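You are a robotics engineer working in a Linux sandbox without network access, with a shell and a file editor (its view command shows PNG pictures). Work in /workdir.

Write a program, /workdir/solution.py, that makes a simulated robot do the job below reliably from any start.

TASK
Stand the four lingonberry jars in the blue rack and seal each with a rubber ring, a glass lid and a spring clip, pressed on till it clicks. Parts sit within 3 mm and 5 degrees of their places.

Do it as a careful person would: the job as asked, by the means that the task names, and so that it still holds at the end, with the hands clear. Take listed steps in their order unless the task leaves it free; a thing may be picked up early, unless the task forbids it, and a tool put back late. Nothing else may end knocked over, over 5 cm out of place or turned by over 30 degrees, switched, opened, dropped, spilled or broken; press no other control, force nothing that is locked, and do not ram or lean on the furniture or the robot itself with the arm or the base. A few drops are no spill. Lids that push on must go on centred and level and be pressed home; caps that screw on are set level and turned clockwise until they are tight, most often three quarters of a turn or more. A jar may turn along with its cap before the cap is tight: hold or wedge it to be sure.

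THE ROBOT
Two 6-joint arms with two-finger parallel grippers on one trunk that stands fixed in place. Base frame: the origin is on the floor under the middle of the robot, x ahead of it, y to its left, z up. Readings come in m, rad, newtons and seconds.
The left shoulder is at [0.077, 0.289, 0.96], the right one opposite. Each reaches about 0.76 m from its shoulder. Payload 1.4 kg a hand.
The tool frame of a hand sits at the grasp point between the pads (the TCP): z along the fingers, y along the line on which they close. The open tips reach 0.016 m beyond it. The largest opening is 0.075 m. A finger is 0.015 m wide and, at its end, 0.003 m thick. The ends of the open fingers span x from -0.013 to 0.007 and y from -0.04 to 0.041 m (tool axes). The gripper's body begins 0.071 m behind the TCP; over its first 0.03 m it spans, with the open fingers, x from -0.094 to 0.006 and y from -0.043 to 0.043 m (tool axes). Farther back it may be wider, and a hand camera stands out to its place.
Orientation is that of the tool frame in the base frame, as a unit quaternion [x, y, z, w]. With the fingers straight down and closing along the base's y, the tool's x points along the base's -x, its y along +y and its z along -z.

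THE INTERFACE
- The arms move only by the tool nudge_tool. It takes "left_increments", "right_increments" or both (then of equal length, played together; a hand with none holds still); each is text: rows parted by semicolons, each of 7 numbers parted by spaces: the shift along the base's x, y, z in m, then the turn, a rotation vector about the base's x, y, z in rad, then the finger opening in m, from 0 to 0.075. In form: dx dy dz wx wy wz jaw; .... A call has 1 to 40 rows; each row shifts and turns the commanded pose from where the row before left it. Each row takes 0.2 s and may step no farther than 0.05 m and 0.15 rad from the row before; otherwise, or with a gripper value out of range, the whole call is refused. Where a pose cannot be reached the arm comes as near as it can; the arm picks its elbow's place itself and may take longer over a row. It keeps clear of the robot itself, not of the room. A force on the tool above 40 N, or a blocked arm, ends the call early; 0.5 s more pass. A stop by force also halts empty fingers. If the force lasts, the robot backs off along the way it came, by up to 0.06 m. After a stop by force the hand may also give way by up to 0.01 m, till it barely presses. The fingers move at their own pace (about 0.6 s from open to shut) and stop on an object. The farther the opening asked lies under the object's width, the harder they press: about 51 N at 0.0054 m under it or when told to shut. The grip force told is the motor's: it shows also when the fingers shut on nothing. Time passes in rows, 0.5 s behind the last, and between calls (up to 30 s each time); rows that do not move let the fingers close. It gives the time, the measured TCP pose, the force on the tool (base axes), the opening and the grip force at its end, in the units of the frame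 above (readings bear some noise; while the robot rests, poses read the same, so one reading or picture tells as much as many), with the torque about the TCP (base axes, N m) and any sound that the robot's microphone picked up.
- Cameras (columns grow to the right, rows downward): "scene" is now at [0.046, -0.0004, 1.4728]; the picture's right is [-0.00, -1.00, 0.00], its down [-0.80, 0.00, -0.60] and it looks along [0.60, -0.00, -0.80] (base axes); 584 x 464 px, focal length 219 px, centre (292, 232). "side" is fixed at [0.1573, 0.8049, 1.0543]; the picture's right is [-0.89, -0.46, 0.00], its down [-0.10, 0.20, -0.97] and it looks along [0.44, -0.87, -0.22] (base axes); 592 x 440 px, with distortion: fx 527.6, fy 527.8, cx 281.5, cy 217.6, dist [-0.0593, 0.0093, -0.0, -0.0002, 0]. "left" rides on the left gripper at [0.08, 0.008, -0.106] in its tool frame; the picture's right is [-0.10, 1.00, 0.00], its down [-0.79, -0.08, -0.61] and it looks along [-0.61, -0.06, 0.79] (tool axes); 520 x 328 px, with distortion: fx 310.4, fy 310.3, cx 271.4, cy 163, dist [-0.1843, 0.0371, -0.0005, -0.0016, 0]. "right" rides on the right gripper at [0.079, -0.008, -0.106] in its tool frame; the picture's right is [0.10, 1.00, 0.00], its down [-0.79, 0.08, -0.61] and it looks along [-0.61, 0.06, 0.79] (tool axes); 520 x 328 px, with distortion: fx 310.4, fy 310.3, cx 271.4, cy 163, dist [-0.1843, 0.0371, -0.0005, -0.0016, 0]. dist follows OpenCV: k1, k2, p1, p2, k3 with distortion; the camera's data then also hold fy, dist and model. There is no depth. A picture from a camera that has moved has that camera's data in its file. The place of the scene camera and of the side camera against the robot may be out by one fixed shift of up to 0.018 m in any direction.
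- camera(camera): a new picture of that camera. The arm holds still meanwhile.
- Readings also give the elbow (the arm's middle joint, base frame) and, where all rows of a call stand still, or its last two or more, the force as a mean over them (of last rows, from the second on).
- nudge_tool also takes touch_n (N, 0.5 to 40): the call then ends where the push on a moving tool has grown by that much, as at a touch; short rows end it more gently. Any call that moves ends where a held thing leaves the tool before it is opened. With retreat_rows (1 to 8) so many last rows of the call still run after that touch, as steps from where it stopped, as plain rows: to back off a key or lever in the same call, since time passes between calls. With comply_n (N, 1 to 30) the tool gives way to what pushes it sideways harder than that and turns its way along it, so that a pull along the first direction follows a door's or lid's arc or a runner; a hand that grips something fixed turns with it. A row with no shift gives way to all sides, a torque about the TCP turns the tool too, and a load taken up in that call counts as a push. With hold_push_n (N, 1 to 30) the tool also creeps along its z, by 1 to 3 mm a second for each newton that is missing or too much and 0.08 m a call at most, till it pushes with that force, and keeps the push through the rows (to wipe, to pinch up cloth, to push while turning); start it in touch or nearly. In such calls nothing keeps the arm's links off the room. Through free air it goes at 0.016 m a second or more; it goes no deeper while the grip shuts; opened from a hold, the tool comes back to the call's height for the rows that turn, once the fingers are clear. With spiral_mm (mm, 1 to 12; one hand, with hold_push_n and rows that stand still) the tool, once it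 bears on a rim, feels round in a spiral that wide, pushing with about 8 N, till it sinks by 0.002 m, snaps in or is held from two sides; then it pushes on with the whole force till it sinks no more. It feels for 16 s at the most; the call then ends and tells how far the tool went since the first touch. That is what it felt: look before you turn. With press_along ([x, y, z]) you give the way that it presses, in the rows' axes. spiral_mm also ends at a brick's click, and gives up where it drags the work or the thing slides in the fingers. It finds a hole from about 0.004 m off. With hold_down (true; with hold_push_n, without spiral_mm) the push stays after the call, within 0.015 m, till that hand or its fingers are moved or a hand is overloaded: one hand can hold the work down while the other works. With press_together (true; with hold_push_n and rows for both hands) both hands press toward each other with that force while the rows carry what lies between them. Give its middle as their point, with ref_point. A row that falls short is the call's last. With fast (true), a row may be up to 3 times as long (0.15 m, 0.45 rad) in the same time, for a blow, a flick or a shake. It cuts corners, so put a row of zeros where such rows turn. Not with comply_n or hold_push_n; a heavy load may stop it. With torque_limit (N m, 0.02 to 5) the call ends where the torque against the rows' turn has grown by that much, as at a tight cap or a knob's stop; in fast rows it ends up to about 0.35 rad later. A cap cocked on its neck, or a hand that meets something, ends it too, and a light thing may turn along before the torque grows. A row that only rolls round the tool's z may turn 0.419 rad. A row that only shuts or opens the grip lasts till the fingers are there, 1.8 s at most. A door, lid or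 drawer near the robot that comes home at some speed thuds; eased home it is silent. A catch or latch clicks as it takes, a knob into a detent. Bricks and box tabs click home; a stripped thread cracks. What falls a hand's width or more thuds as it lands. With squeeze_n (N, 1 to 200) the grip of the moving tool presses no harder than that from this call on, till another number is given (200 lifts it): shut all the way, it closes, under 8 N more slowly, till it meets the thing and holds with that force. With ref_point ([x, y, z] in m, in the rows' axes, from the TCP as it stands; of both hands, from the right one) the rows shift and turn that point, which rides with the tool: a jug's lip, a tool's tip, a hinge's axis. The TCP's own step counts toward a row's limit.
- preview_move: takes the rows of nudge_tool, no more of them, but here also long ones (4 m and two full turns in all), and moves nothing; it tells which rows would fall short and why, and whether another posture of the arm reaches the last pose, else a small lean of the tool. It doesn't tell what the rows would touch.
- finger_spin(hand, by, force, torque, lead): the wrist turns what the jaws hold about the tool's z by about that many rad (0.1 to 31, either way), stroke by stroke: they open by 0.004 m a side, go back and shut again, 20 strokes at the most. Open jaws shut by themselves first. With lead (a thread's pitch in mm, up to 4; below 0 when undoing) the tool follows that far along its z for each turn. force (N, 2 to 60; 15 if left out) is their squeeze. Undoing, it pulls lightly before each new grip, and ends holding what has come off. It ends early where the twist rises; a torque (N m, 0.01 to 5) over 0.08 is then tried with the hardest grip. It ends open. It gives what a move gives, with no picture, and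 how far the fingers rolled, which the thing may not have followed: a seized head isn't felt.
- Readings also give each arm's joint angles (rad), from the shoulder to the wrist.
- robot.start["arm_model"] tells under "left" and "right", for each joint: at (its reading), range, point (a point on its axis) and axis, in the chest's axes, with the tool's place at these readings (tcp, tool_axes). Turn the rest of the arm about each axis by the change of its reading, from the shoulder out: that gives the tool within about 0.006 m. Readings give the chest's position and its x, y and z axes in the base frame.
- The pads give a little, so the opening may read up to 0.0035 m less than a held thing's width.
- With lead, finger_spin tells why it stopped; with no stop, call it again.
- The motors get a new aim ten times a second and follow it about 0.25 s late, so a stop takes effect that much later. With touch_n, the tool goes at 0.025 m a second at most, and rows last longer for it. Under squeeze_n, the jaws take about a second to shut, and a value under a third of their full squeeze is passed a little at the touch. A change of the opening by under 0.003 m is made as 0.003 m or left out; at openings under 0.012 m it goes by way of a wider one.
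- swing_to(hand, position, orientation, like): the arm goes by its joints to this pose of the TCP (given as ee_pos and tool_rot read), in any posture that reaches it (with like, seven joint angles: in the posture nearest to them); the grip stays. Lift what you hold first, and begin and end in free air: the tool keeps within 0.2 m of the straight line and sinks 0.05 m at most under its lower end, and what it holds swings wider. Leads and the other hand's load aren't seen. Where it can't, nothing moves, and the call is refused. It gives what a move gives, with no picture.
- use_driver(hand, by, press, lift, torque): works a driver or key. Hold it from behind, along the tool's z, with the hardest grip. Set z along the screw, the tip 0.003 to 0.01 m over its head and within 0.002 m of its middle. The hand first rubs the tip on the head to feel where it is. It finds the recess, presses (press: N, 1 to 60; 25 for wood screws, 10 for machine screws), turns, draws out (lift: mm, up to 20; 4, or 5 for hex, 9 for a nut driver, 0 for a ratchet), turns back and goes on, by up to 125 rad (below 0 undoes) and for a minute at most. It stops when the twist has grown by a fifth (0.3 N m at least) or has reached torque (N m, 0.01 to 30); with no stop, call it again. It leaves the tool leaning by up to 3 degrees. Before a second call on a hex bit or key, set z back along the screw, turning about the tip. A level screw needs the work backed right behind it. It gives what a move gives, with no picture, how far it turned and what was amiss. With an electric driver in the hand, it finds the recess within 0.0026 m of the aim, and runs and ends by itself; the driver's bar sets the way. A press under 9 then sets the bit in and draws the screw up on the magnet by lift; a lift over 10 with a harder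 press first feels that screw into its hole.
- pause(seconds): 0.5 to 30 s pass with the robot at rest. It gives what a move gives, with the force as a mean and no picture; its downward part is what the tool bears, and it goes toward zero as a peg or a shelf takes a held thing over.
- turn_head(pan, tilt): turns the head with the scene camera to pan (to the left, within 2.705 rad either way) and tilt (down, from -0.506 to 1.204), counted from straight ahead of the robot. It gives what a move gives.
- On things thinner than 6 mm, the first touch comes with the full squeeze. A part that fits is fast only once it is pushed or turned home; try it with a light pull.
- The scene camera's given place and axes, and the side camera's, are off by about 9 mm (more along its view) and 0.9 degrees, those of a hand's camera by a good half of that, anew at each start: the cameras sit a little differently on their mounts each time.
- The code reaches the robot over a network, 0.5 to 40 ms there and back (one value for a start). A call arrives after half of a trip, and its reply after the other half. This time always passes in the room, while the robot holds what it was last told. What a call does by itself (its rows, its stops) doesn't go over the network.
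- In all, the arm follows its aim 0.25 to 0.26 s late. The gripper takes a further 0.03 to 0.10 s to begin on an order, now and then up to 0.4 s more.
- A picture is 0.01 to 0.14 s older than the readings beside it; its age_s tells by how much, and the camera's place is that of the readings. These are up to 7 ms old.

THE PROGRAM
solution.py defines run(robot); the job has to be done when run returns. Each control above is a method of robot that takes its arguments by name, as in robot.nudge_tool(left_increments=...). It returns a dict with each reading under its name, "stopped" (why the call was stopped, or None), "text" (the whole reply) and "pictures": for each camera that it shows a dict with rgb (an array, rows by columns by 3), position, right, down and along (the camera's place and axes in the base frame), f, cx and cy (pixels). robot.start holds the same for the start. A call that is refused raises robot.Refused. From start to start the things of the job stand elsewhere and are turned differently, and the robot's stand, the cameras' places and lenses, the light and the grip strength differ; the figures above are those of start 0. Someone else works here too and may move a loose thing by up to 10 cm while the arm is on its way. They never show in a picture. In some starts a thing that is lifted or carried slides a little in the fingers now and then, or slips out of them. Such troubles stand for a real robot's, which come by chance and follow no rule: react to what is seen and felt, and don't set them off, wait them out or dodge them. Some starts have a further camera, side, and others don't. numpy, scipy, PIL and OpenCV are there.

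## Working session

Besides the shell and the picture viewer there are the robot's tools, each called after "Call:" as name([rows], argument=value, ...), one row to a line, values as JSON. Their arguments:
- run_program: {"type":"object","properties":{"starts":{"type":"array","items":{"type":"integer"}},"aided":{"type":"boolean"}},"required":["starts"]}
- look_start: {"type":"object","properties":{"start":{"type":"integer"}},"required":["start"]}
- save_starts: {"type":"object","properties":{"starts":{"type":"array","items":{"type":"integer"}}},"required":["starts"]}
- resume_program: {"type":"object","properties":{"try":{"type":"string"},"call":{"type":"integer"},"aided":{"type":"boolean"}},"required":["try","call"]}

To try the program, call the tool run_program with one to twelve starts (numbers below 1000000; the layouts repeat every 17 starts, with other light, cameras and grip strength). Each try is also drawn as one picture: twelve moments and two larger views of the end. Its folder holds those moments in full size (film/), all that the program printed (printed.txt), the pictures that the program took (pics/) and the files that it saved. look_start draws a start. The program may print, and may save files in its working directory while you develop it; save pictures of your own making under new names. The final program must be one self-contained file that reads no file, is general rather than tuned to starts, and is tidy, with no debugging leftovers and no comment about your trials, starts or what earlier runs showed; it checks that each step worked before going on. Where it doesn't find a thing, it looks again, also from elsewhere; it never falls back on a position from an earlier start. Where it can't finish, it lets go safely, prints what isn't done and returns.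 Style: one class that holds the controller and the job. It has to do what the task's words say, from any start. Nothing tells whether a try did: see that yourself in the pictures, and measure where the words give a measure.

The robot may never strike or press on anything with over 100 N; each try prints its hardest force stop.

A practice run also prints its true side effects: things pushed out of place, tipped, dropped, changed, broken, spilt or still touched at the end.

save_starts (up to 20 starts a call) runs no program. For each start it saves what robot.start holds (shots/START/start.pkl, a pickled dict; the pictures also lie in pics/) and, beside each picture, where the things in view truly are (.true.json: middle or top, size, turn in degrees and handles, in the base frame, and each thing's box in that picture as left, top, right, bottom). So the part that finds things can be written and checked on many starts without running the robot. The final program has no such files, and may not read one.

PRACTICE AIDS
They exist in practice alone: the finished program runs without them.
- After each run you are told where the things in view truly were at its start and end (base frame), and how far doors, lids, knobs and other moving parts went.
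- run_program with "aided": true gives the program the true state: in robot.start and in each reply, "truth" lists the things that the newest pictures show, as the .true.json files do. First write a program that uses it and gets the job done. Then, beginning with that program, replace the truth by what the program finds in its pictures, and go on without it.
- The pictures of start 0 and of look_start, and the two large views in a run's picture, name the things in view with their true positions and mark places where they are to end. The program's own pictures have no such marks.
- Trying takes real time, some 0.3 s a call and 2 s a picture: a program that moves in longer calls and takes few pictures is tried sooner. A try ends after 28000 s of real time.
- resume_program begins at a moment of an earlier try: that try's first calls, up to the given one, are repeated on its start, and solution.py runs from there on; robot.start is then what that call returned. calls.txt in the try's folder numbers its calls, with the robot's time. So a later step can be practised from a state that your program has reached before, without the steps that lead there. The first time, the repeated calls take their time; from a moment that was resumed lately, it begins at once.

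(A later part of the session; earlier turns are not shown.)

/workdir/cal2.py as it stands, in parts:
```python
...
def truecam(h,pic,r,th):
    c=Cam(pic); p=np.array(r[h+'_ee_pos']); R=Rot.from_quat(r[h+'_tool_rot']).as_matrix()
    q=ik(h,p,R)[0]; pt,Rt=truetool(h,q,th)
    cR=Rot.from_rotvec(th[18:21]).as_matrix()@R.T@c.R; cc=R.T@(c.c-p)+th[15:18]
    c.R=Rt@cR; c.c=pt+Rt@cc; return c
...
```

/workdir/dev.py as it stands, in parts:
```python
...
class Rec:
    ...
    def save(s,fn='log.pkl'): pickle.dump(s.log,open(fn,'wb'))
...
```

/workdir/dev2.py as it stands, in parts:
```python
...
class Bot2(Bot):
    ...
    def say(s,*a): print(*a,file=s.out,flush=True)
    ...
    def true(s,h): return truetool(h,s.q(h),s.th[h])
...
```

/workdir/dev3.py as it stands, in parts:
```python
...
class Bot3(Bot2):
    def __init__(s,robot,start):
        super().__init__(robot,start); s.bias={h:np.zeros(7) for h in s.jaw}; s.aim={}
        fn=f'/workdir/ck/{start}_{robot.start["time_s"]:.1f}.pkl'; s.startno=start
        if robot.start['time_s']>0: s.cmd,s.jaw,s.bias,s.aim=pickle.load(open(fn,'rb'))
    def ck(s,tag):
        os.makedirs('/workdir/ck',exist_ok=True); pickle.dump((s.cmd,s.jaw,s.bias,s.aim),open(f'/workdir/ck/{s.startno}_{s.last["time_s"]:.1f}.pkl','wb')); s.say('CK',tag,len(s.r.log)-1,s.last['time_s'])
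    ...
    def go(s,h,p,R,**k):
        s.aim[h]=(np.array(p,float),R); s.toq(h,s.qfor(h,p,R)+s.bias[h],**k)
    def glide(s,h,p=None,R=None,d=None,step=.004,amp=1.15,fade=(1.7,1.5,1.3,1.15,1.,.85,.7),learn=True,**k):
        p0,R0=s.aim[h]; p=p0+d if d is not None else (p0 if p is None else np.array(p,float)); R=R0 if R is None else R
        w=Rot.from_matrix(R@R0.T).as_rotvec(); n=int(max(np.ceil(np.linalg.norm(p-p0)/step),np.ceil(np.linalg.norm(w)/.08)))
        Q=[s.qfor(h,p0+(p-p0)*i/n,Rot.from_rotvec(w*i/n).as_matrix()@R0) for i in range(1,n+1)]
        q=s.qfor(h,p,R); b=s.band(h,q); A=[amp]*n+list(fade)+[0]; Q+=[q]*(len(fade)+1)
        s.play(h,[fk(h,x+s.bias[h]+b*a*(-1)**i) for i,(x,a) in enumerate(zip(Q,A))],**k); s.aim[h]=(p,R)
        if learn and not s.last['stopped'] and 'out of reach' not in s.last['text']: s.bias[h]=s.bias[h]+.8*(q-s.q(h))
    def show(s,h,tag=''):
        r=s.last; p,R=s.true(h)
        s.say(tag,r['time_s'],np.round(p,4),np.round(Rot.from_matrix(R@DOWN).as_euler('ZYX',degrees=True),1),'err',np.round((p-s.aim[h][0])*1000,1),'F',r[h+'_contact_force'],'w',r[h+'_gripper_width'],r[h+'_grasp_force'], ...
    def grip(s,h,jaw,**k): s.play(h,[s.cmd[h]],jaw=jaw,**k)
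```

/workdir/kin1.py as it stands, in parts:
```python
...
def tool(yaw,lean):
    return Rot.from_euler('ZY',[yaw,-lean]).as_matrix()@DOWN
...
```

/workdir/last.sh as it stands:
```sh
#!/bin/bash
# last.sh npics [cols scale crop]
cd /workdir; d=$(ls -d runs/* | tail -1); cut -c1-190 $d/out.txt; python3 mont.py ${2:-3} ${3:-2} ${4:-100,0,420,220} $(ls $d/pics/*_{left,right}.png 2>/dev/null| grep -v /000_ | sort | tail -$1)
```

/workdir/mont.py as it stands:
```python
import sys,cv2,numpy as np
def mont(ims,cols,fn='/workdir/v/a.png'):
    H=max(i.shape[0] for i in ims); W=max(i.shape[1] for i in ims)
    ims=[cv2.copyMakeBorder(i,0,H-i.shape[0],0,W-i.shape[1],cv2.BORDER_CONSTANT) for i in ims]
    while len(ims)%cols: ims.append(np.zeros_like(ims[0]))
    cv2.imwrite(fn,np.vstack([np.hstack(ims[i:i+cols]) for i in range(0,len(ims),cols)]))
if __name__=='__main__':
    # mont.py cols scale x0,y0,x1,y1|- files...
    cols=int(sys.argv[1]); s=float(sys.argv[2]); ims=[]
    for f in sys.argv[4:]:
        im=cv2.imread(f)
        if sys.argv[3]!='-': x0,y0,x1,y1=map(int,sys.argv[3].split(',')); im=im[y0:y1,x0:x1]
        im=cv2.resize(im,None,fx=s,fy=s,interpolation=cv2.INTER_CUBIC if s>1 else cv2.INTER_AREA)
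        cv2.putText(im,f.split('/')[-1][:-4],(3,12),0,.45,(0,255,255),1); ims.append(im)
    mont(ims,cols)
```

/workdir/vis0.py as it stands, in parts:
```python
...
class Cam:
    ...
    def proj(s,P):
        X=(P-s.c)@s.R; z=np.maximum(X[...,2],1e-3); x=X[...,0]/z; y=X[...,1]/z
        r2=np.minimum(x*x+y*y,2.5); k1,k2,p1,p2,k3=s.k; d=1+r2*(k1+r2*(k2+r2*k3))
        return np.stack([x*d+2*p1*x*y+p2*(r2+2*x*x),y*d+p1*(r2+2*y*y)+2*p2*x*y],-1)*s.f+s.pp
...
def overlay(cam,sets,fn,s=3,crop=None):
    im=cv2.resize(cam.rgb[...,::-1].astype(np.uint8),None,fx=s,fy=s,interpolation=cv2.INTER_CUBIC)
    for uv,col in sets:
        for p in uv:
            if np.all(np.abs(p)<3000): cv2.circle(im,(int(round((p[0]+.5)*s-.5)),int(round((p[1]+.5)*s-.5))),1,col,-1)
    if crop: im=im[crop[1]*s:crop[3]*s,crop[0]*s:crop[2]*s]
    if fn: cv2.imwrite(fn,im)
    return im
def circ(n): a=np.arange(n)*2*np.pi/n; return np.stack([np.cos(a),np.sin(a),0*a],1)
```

View /workdir/v/a.png

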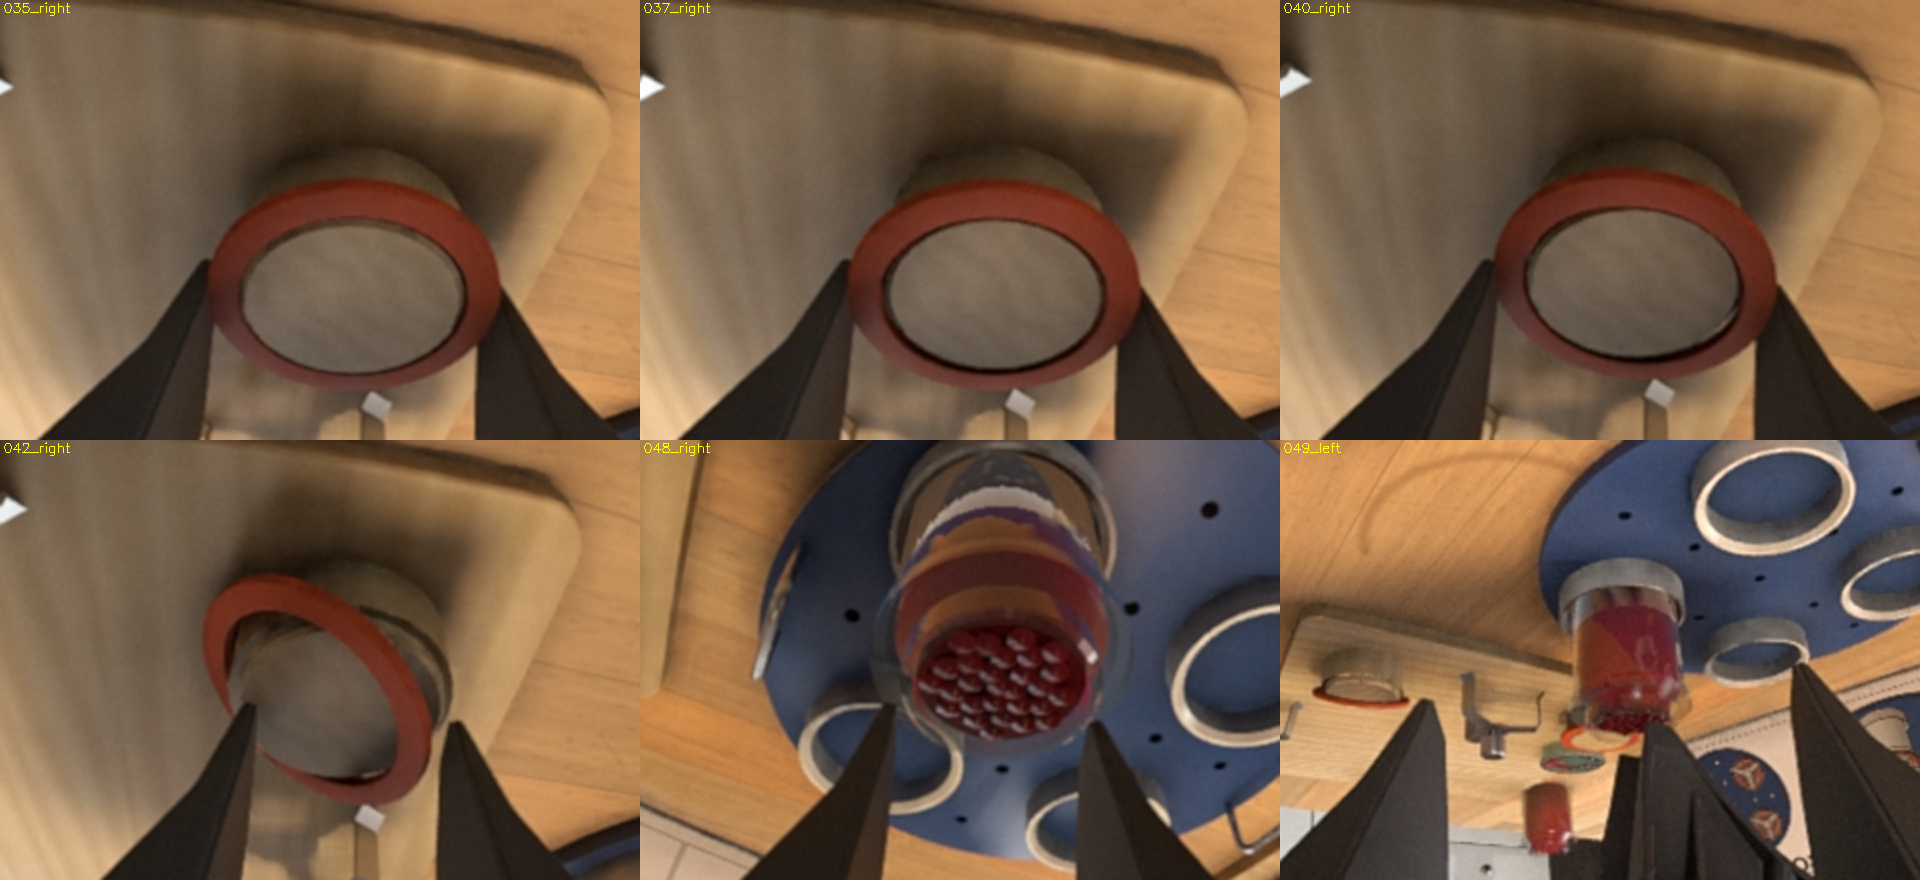

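```bash
cd /workdir && python3 - <<'E'
import re
s=open('dev3.py').read()
s=s.replace("if robot.start['time_s']>0: s.cmd","if robot.start['time_s']>0 and os.path.exists(fn): s.cmd")
s=s.replace("s.bias={h:np.zeros(7) for h in s.jaw}; s.aim={}","s.bias={h:np.zeros(7) for h in s.jaw}; s.aim={h:s.true(h) for h in s.jaw}")
s+='''    def T(s,n,p):
        t=min([t for t in s.last['truth'] if n in t['name']],key=lambda t:np.linalg.norm(np.array(t['centre'])-p)); return t['centre'],t['yaw'],t['tilt']
    def st(s,h,tag,n,p):
        s.show(h,tag); s.say('     ',n,s.T(n,p))
'''
open('dev3.py','w').write(s)
E
cat > solution.py <<'E'
import sys; sys.path.insert(0,'/workdir')
from dev3 import *
Z=np.array([0,0,1.])
def run(robot):
    rec=Rec(robot); b=Bot3(rec,0); h='right'
    try:
        ring=np.array([.381,-.259,.7675])
        for j in (.028,.032,.036,.040,.044,.048,.052,.056):
            b.grip(h,j,tail=2); b.st(h,f'jaw {j}','ring',ring); b.cam(h)
    finally: rec.save()
E
```

```text
(no output)
```

Call:
resume_program(try="013_start0", call=28, aided=true)

```text
start 0: the program ran to its end; ended at 54 s after 16 calls; force stops 0; side effects: none; picture: runs/016_start0/film.png
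truly, at the start (base frame, m): preserving rack middle [0.513, -0.068, 0.759], turned -87.0 degrees; lingonberry jar middle [0.678, 0.33, 0.768], turned 80.0 degrees; rubber ring middle [0.56, 0.13, 0.767], turned -90.0 degrees; glass lid middle [0.64, 0.208, 0.746], turned -118.0 degrees; lingonberry jar middle [0.636, -0.449, 0.776], turned 135.0 degrees; rubber ring middle [0.551, -0.249, 0.767], turned -87.0 degrees; glass lid middle [0.578, -0.322, 0.756], turned 74.0 degrees; lingonberry jar middle [0.392, 0.347, 0.786], turned -90.0 degrees; rubber ring middle [0.39, 0.13, 0.767], turned -90.0 degrees; glass lid middle [0.475, 0.33, 0.756], turned -90.0 degrees; lingonberry jar middle [0.393, -0.459, 0.786], turned -87.0 degrees; rubber ring middle [0.381, -0.259, 0.767], turned -87.0 degrees; glass lid middle [0.478, -0.454, 0.756], turned -87.0 degrees; spring clip middle [0.468, 0.217, 0.772], turned 122.0 degrees; spring clip middle [0.472, -0.251, 0.772], turned -62.0 degrees; spring clip middle [0.359, 0.205, 0.77], turned -115.0 degrees
truly, at the end (base frame, m): preserving rack middle [0.513, -0.068, 0.759], turned -87.0 degrees; lingonberry jar middle [0.678, 0.33, 0.768], turned 80.0 degrees; rubber ring middle [0.56, 0.13, 0.767], turned -90.0 degrees; glass lid middle [0.64, 0.208, 0.746], turned -118.0 degrees; lingonberry jar middle [0.636, -0.449, 0.776], turned 135.0 degrees; rubber ring middle [0.551, -0.249, 0.767], turned -87.0 degrees; glass lid middle [0.578, -0.322, 0.756], turned 74.0 degrees; lingonberry jar middle [0.392, 0.347, 0.786], turned -90.0 degrees; rubber ring middle [0.39, 0.13, 0.767], turned -90.0 degrees; glass lid middle [0.475, 0.33, 0.756], turned -90.0 degrees; lingonberry jar middle [0.467, -0.121, 0.784], turned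 -37.0 degrees; rubber ring middle [0.333, -0.276, 0.75], turned 147.0 degrees; glass lid middle [0.477, -0.454, 0.756], turned -87.0 degrees; spring clip middle [0.468, 0.217, 0.772], turned 122.0 degrees; spring clip middle [0.472, -0.251, 0.772], turned -62.0 degrees; spring clip middle [0.359, 0.205, 0.77], turned -115.0 degrees
```

```bash
/workdir/last.sh 8 4 1.5 100,0,420,328
```

```text
jaw 0.028 44.5 [ 0.3816 -0.2588  0.7907] [  7.3 -11.7  -0. ] err [0.3 1.1 0.1] F [-1.3, -0.8, -0.2] w 0.0267 3.9  
      ring ([0.369, -0.26, 0.804], 100.0, 157)
jaw 0.032 45.9 [ 0.3816 -0.2588  0.7907] [  7.3 -11.7  -0. ] err [0.3 1.  0.1] F [-1.1, -0.2, 0.2] w 0.0319 1.7  
      ring ([0.369, -0.26, 0.794], 101.0, 155)
jaw 0.036 47.7 [ 0.3816 -0.259   0.7907] [  7.3 -11.7  -0. ] err [0.3 0.9 0.1] F [-1.2, 0.3, 0.8] w 0.0356 0.1  
      ring ([0.333, -0.276, 0.75], 147.0, 162)
jaw 0.04 48.9 [ 0.3816 -0.2589  0.7907] [  7.3 -11.7  -0. ] err [0.3 0.9 0.1] F [-1.1, -0.5, 0.0] w 0.0397 0.1  
      ring ([0.333, -0.276, 0.75], 147.0, 162)
jaw 0.044 50.2 [ 0.3819 -0.2588  0.7909] [  7.3 -11.8  -0. ] err [0.6 1.  0.2] F [-2.3, -0.7, 0.2] w 0.0435 0.1  
      ring ([0.333, -0.276, 0.75], 147.0, 162)
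jaw 0.048 51.6 [ 0.3819 -0.2588  0.7909] [  7.3 -11.8  -0. ] err [0.6 1.  0.2] F [-1.2, 0.1, 0.3] w 0.0475 0.1  
      ring ([0.333, -0.276, 0.75], 147.0, 162)
jaw 0.052 52.9 [ 0.3819 -0.2588  0.7909] [  7.3 -11.8  -0. ] err [0.6 1.1 0.3] F [-1.3, 0.1, -0.3] w 0.0516 0.0  
      ring ([0.333, -0.276, 0.75], 147.0, 162)
jaw 0.056 54.3 [ 0.3819 -0.2588  0.7909] [  7.3 -11.8  -0. ] err [0.6 1.1 0.3] F [-1.9, 0.0, 0.0] w 0.0556 0.1  
      ring ([0.333, -0.276, 0.75], 147.0, 162)
```

View /workdir/v/a.png

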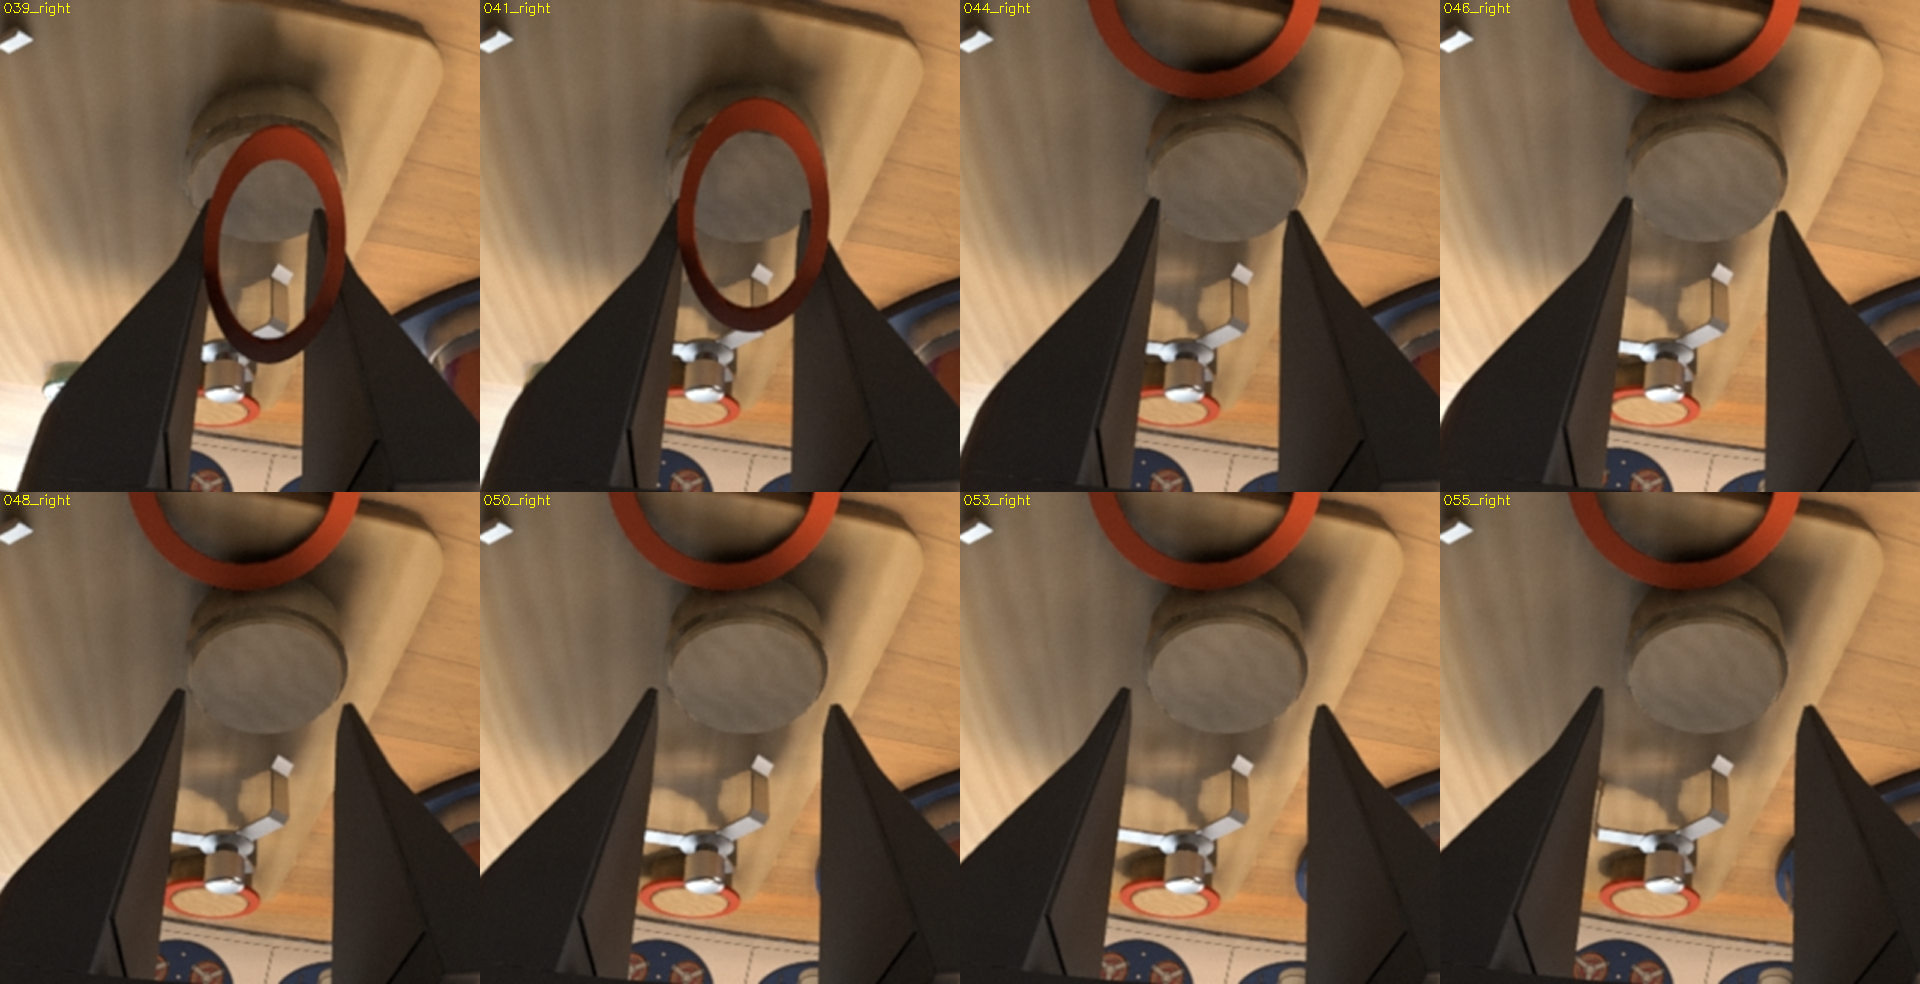

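```bash
cd /workdir && cat > solution.py <<'E'
import sys; sys.path.insert(0,'/workdir')
from dev3 import *
Z=np.array([0,0,1.])
def run(robot):
    rec=Rec(robot); b=Bot3(rec,0); h='right'; b.jaw[h]=0
    try:
        p=np.array([.41,-.42,.785]); R=tool(0,0)
        b.go(h,p+Z*.06,R); b.glide(h,p,step=.015); b.cam(h); b.grip(h,.075); b.glide(h,d=Z*.02); b.cam(h); b.grip(h,.075); b.st(h,'dropped','ring',p)
        ring=np.array(b.T('ring',p)[0]); ring[2]=.7515
        b.glide(h,ring+[.003,0,.03]); b.glide(h,ring+[.003,0,.0148]); b.st(h,'low','ring',ring); b.cam(h); b.ck('free ring')
        for j in (.0575,.056,.054,.051,.046,.040):
            b.grip(h,.063,squeeze_n=200); b.grip(h,j,tail=3); b.st(h,f'jaw {j}','ring',ring)
            b.glide(h,d=Z*.008,step=.002,fade=(1.1,1,.8),learn=False); b.st(h,'  up','ring',ring); b.cam(h)
            b.glide(h,d=-Z*.008,learn=False); b.st(h,'  down','ring',ring)
    finally: rec.save()
E
```

```text
(no output)
```

Call:
resume_program(try="013_start0", call=29, aided=true)

```text
start 0: the program ran to its end; ended at 106 s after 40 calls; force stops 0; side effects: preserve ring3 is still touched; picture: runs/017_start0/film.png
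truly, at the start (base frame, m): preserving rack middle [0.513, -0.068, 0.759], turned -87.0 degrees; lingonberry jar middle [0.678, 0.33, 0.768], turned 80.0 degrees; rubber ring middle [0.56, 0.13, 0.767], turned -90.0 degrees; glass lid middle [0.64, 0.208, 0.746], turned -118.0 degrees; lingonberry jar middle [0.636, -0.449, 0.776], turned 135.0 degrees; rubber ring middle [0.551, -0.249, 0.767], turned -87.0 degrees; glass lid middle [0.578, -0.322, 0.756], turned 74.0 degrees; lingonberry jar middle [0.392, 0.347, 0.786], turned -90.0 degrees; rubber ring middle [0.39, 0.13, 0.767], turned -90.0 degrees; glass lid middle [0.475, 0.33, 0.756], turned -90.0 degrees; lingonberry jar middle [0.393, -0.459, 0.786], turned -87.0 degrees; rubber ring middle [0.381, -0.259, 0.767], turned -87.0 degrees; glass lid middle [0.478, -0.454, 0.756], turned -87.0 degrees; spring clip middle [0.468, 0.217, 0.772], turned 122.0 degrees; spring clip middle [0.472, -0.251, 0.772], turned -62.0 degrees; spring clip middle [0.359, 0.205, 0.77], turned -115.0 degrees
truly, at the end (base frame, m): preserving rack middle [0.513, -0.068, 0.759], turned -87.0 degrees; lingonberry jar middle [0.678, 0.33, 0.768], turned 80.0 degrees; rubber ring middle [0.56, 0.13, 0.767], turned -90.0 degrees; glass lid middle [0.64, 0.208, 0.746], turned -118.0 degrees; lingonberry jar middle [0.636, -0.449, 0.776], turned 135.0 degrees; rubber ring middle [0.551, -0.249, 0.767], turned -87.0 degrees; glass lid middle [0.578, -0.322, 0.756], turned 74.0 degrees; lingonberry jar middle [0.392, 0.347, 0.786], turned -90.0 degrees; rubber ring middle [0.39, 0.13, 0.767], turned -90.0 degrees; glass lid middle [0.475, 0.33, 0.756], turned -90.0 degrees; lingonberry jar middle [0.467, -0.121, 0.784], turned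 -37.0 degrees; rubber ring middle [0.405, -0.4, 0.778], turned -132.0 degrees; glass lid middle [0.477, -0.453, 0.756], turned -87.0 degrees; spring clip middle [0.468, 0.217, 0.772], turned 122.0 degrees; spring clip middle [0.472, -0.251, 0.772], turned -62.0 degrees; spring clip middle [0.359, 0.205, 0.77], turned -115.0 degrees
```

```bash
/workdir/last.sh 9
```

```text
dropped 54.6 [ 0.4104 -0.4198  0.8047] [-0.4  0.1 -0.1] err [ 0.4  0.2 -0.3] F [1.5, -0.7, -0.7] w 0.0751 0.1  
      ring ([0.405, -0.419, 0.751], 94.0, 180)
low 60.9 [ 0.4074 -0.4187  0.7671] [ 0.  -0.1 -0.1] err [-0.6  0.3  0.8] F [-2.4, 0.5, 0.1] w 0.0751 0.1  
      ring ([0.405, -0.419, 0.751], 94.0, 180)
CK free ring 10 60.9
jaw 0.0575 63.4 [ 0.4074 -0.4187  0.7672] [ 0.  -0.1 -0.1] err [-0.6  0.3  0.9] F [-1.3, 0.2, -0.4] w 0.0581 0.2  
      ring ([0.405, -0.417, 0.751], 95.0, 180)
  up 65.7 [ 0.4065 -0.419   0.7714] [-0.1  0.5  0.1] err [-1.5  0.  -2.9] F [-1.3, 1.0, 0.3] w 0.0581 0.1  
      ring ([0.405, -0.417, 0.751], 94.0, 180)
  down 68.4 [ 0.4097 -0.4194  0.7687] [-0.  -0.3 -0.2] err [ 1.7 -0.4  2.4] F [0.9, -1.1, 0.7] w 0.0581 0.0  
      ring ([0.405, -0.417, 0.753], 94.0, 177)
jaw 0.056 70.9 [ 0.4092 -0.4189  0.7688] [-0.  -0.2 -0.1] err [1.2 0.1 2.5] F [-0.1, 0.2, 0.1] w 0.0559 0.1  
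      ring ([0.405, -0.417, 0.751], 95.0, 180)
  up 73.2 [ 0.4074 -0.4185  0.7727] [-0.   0.3  0. ] err [-0.6  0.5 -1.6] F [-1.2, 0.1, 0.4] w 0.0559 0.1  
      ring ([0.405, -0.416, 0.751], 95.0, 180)
  down 76.0 [ 0.4082 -0.4187  0.7687] [ 0.1 -0.1 -0. ] err [0.2 0.3 2.4] F [-1.5, 1.0, 0.6] w 0.0559 0.1  
      ring ([0.405, -0.416, 0.751], 96.0, 180)
jaw 0.054 78.2 [ 0.4085 -0.4195  0.7689] [ 0.1 -0.2 -0.3] err [ 0.5 -0.5  2.6] F [-1.7, 0.4, 0.9] w 0.054 0.0  
      ring ([0.405, -0.398, 0.778], -123.0, 75)
  up 80.5 [ 0.4054 -0.4175  0.771 ] [-0.   0.6  0.3] err [-2.6  1.5 -3.3] F [-0.9, 1.2, -0.9] w 0.054 0.1  
      ring ([0.405, -0.397, 0.778], -119.0, 74)
  down 83.3 [ 0.4088 -0.419   0.7669] [-0.  -0.3 -0.2] err [0.8 0.  0.6] F [1.7, 0.0, 1.0] w 0.054 0.1  
      ring ([0.405, -0.397, 0.778], -121.0, 74)
jaw 0.051 85.7 [ 0.4093 -0.4186  0.7671] [ 0.1 -0.3 -0.2] err [1.3 0.4 0.8] F [1.2, -0.7, 0.3] w 0.051 0.0  
      ring ([0.405, -0.398, 0.778], -120.0, 75)
  up 88.1 [ 0.4061 -0.4171  0.7718] [-0.   0.5  0.1] err [-1.9  1.9 -2.5] F [-5.8, 1.7, 1.0] w 0.051 0.0  
      ring ([0.405, -0.397, 0.778], -120.0, 75)
  down 90.8 [ 0.4074 -0.4177  0.7677] [-0.   0.1  0. ] err [-0.6  1.3  1.4] F [1.0, 0.3, -0.3] w 0.051 0.1  
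      ring ([0.405, -0.397, 0.778], -119.0, 75)
jaw 0.046 93.3 [ 0.4074 -0.4176  0.7677] [-0.   0.1  0. ] err [-0.6  1.4  1.4] F [0.4, -0.7, -0.2] w 0.0459 0.0  
      ring ([0.405, -0.399, 0.778], -125.0, 77)
  up 95.6 [ 0.4064 -0.4179  0.7714] [0.1 0.2 0.1] err [-1.6  1.1 -2.9] F [-3.6, 0.9, -0.4] w 0.0459 0.2  
      ring ([0.405, -0.399, 0.778], -123.0, 77)
  down 98.4 [ 0.4073 -0.4178  0.7675] [ 0.   0.2 -0. ] err [-0.7  1.2  1.2] F [0.0, 0.9, -1.1] w 0.0459 0.1  
      ring ([0.405, -0.399, 0.778], -125.0, 77)
jaw 0.04 100.8 [ 0.4078 -0.4178  0.7675] [0.1 0.  0. ] err [-0.2  1.2  1.2] F [0.9, -1.4, -0.1] w 0.04 0.2  
      ring ([0.405, -0.4, 0.778], -133.0, 81)
  up 103.1 [ 0.4055 -0.4171  0.7714] [0.  0.3 0.1] err [-2.5  1.9 -2.9] F [-0.7, 0.5, -1.2] w 0.04 0.2  
      ring ([0.405, -0.4, 0.778], -132.0, 81)
  down 105.9 [ 0.4084 -0.4168  0.7669] [ 0.1 -0.2 -0. ] err [0.4 2.2 0.6] F [-3.0, 0.5, 0.8] w 0.04 0.1  
      ring ([0.405, -0.4, 0.778], -132.0, 80)
```

View /workdir/v/a.png

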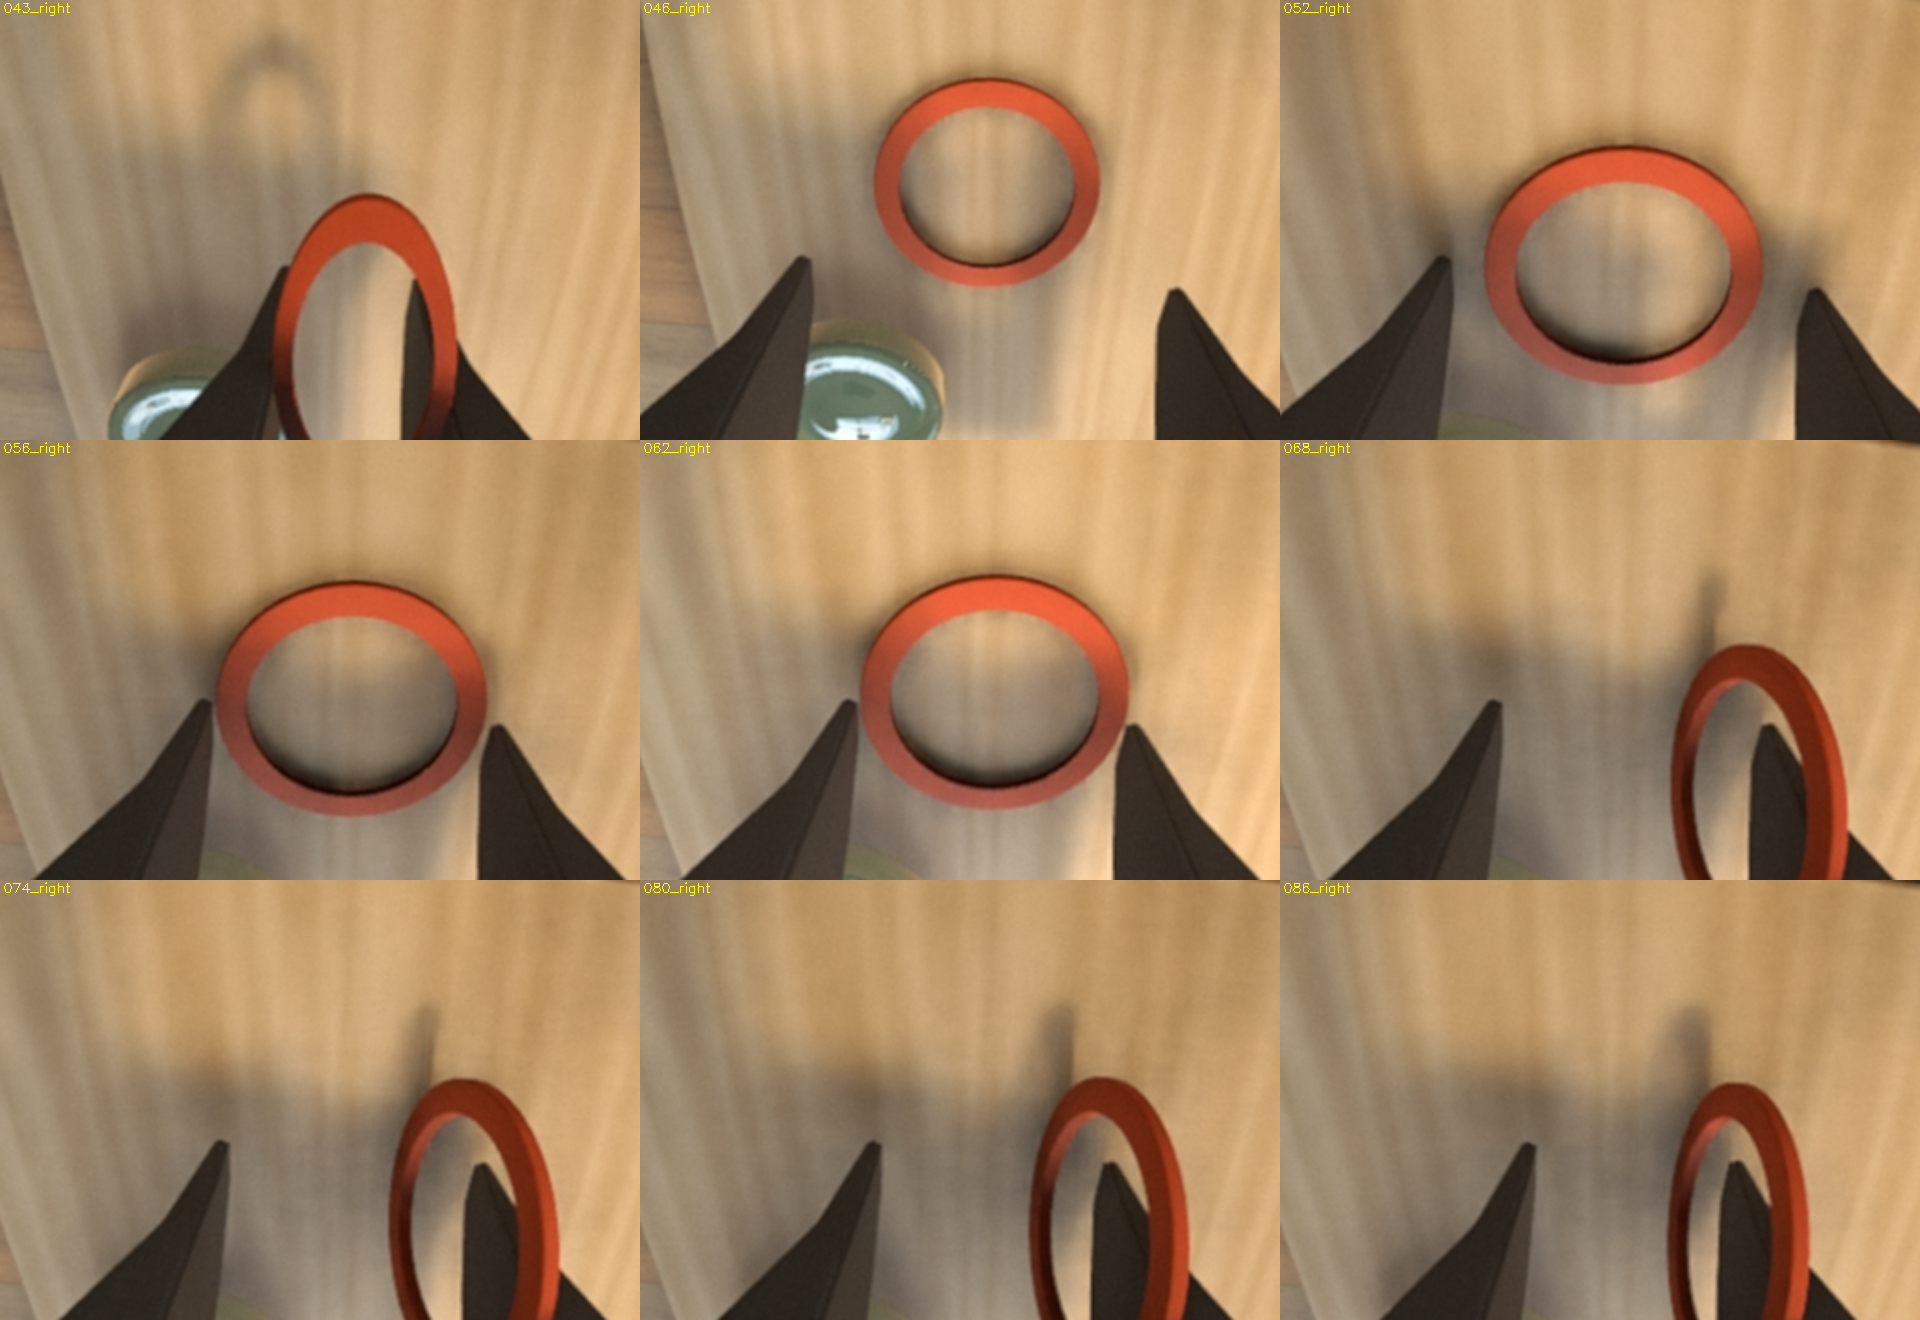

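```bash
cd /workdir && cat > m1.py <<'E'
from dev3 import *
from mont import mont
TH=pickle.load(open('cal2.pkl','rb'))
def cams(run,h,start=0):
    L=pickle.load(open(f'runs/{run}/log.pkl','rb')); last=L[0][2]; o=[]
    for n,k,r in L[1:]:
        if n=='camera':
            if k['camera']==h: c=truecam(h,r['pictures'][h],last,TH[f'start{start}',h]); c.r=last; c.truth=r.get('truth'); o.append(c)
        elif h+'_ee_pos' in r: last=r
    return o
def show(c,centre,circles,crop,s=5):
    cols=[(0,255,0),(255,0,0),(0,255,255),(255,0,255),(255,255,255),(0,0,255)]
    return overlay(c,[(c.proj(np.array(centre)+[0,0,z]+circ(60)*r),cols[i%6]) for i,(r,z) in enumerate(circles)],None,s,crop)
if __name__=='__main__':
    c=cams('016_start0','right')[-1]; d=cams('013_start0','right')
    ims=[show(c,[.381,-.2587,0],[(.022,.771),(.024,.766),(.024,.75)],(200,30,360,180),6),show(d[3],[.381,-.2587,0],[(.022,.771),(.029,.769),(.02275,.769)],(190,50,350,200),6)]
    cv2.imwrite('v/a.png',np.hstack(ims))
E
python3 m1.py
```

```text
(no output)
```

View /workdir/v/a.png

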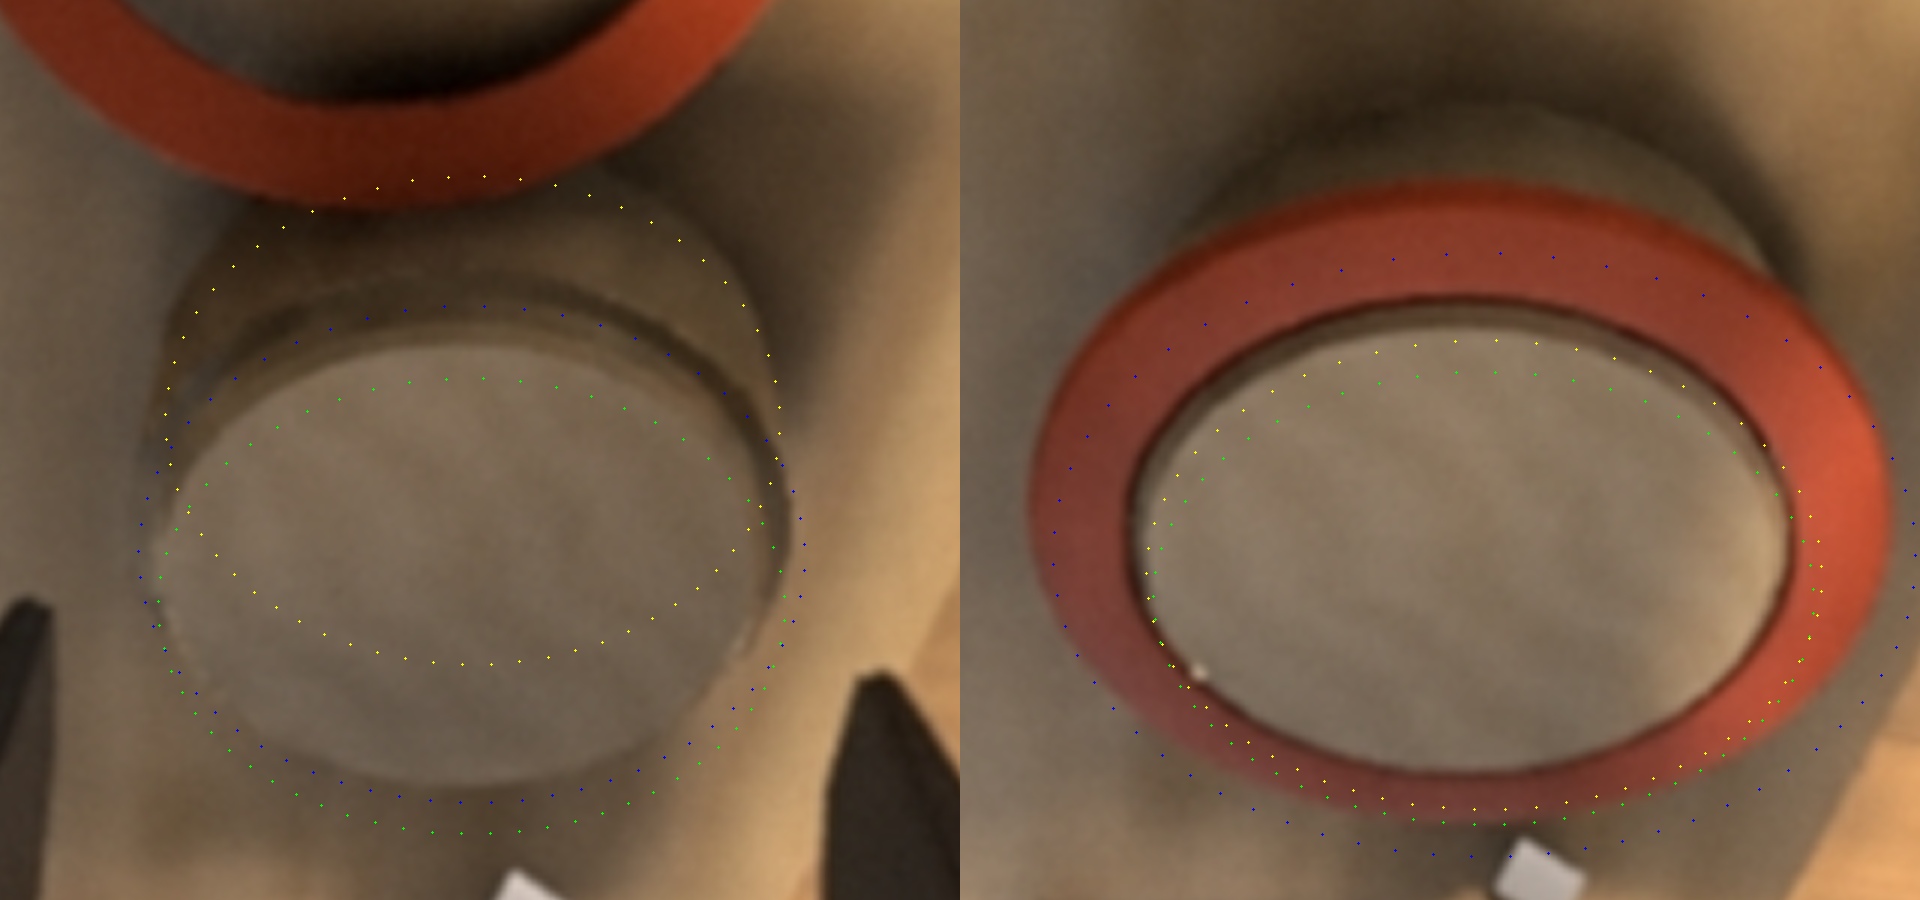

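```bash
cd /workdir && cat > solution.py <<'E'
import sys; sys.path.insert(0,'/workdir')
from dev3 import *
Z=np.array([0,0,1.])
def run(robot):
    rec=Rec(robot); b=Bot3(rec,0); h='right'
    try:
        ring=np.array([.381,-.259,.7675])
        b.glide(h,d=[-.002,0,-.007]); b.st(h,'low','ring',ring)
        b.grip(h,.063)
        b.grip(h,.0515,squeeze_n=3,tail=3); b.st(h,'shut','ring',ring); b.cam(h)
        for i in range(5):
            b.glide(h,d=Z*.003,step=.0015,fade=(1.1,1,.8),learn=False); b.st(h,'lift','ring',ring); b.cam(h)
        b.glide(h,d=Z*.03,step=.01,fade=(),learn=False); b.st(h,'lift','ring',ring)
        b.ck('ring up')
    finally: rec.save()
E
```

```text
(no output)
```

Call:
resume_program(try="013_start0", call=22, aided=true)

```text
start 0: the program ran to its end; ended at 53 s after 15 calls; force stops 0; side effects: none; picture: runs/018_start0/film.png
truly, at the start (base frame, m): preserving rack middle [0.513, -0.068, 0.759], turned -87.0 degrees; lingonberry jar middle [0.678, 0.33, 0.768], turned 80.0 degrees; rubber ring middle [0.56, 0.13, 0.767], turned -90.0 degrees; glass lid middle [0.64, 0.208, 0.746], turned -118.0 degrees; lingonberry jar middle [0.636, -0.449, 0.776], turned 135.0 degrees; rubber ring middle [0.551, -0.249, 0.767], turned -87.0 degrees; glass lid middle [0.578, -0.322, 0.756], turned 74.0 degrees; lingonberry jar middle [0.392, 0.347, 0.786], turned -90.0 degrees; rubber ring middle [0.39, 0.13, 0.767], turned -90.0 degrees; glass lid middle [0.475, 0.33, 0.756], turned -90.0 degrees; lingonberry jar middle [0.393, -0.459, 0.786], turned -87.0 degrees; rubber ring middle [0.381, -0.259, 0.767], turned -87.0 degrees; glass lid middle [0.478, -0.454, 0.756], turned -87.0 degrees; spring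 clip middle [0.468, 0.217, 0.772], turned 122.0 degrees; spring clip middle [0.472, -0.251, 0.772], turned -62.0 degrees; spring clip middle [0.359, 0.205, 0.77], turned -115.0 degrees
truly, at the end (base frame, m): preserving rack middle [0.513, -0.068, 0.759], turned -87.0 degrees; lingonberry jar middle [0.678, 0.33, 0.768], turned 80.0 degrees; rubber ring middle [0.56, 0.13, 0.767], turned -90.0 degrees; glass lid middle [0.64, 0.208, 0.746], turned -118.0 degrees; lingonberry jar middle [0.636, -0.449, 0.776], turned 135.0 degrees; rubber ring middle [0.551, -0.249, 0.767], turned -87.0 degrees; glass lid middle [0.578, -0.322, 0.756], turned 74.0 degrees; lingonberry jar middle [0.392, 0.347, 0.786], turned -90.0 degrees; rubber ring middle [0.39, 0.13, 0.767], turned -90.0 degrees; glass lid middle [0.475, 0.33, 0.756], turned -90.0 degrees; lingonberry jar middle [0.467, -0.121, 0.784], turned -37.0 degrees; rubber ring middle [0.381, -0.257, 0.769], turned -91.0 degrees; glass lid middle [0.477, -0.454, 0.756], turned -87.0 degrees; spring clip middle [0.468, 0.217, 0.772], turned 122.0 degrees; spring clip middle [0.472, -0.251, 0.772], turned -62.0 degrees; spring clip middle [0.359, 0.205, 0.77], turned -115.0 degrees
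   ! ['stopped in row 7 (right hand): the held thing left the tool; the commanded pose is now the measured one']
```

```bash
/workdir/last.sh 6 3 2.6 150,40,390,220
```

```text
low 37.9 [ 0.3795 -0.2596  0.7711] [  7.  -11.6   0. ] err [ 0.7 -0.6 -0.6] F [-1.6, 0.0, 0.0] w 0.0751 0.0  
      ring ([0.381, -0.259, 0.767], -87.0, 0)
shut 41.1 [ 0.3795 -0.2593  0.7712] [  7.1 -11.6  -0.1] err [ 0.7 -0.3 -0.5] F [-0.9, 0.5, -0.5] w 0.0567 5.0  
      ring ([0.382, -0.258, 0.768], -87.0, 0)
lift 43.0 [ 0.3784 -0.2584  0.773 ] [  7.6 -11.6  -0.1] err [-0.3  0.7 -1.7] F [1.1, -0.6, 0.3] w 0.0567 5.7  
      ring ([0.381, -0.258, 0.769], -87.0, 0)
lift 45.5 [ 0.3775 -0.2588  0.7765] [  7.4 -11.2  -0. ] err [-1.3  0.2 -1.2] F [0.8, -0.4, -0.9] w 0.0567 7.8  
      ring ([0.38, -0.258, 0.77], -87.0, 4)
lift 48.0 [ 0.377  -0.2586  0.7796] [  7.3 -11.2   0. ] err [-1.8  0.4 -1.1] F [-1.0, 0.2, -1.6] w 0.0567 5.6  
      ring ([0.38, -0.258, 0.771], -87.0, 4)
lift 49.9 [ 0.3781 -0.2596  0.7818] [  7.1 -11.3   0. ] err [-0.7 -0.5 -1.9] F [-2.0, 0.2, -0.1] w 0.0567 6.5  
      ring ([0.38, -0.258, 0.771], -87.0, 5)
lift 51.7 [ 0.3776 -0.2607  0.7854] [  7.4 -11.3  -0.5] err [-1.1 -1.7 -1.3] F [2.5, -0.4, -0.8] w 0.0521 0.2 stopped in row 7 (right hand): the held thing left the tool; the commanded pose 
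      ring ([0.381, -0.257, 0.769], -89.0, 5)
lift 53.3 [ 0.3764 -0.2588  0.8119] [  7.4 -11.3   0.1] err [-2.4  0.3 -4.8] F [-2.4, -0.2, -1.1] w 0.0521 0.1  
      ring ([0.381, -0.257, 0.769], -91.0, 5)
CK ring up 15 53.3
```

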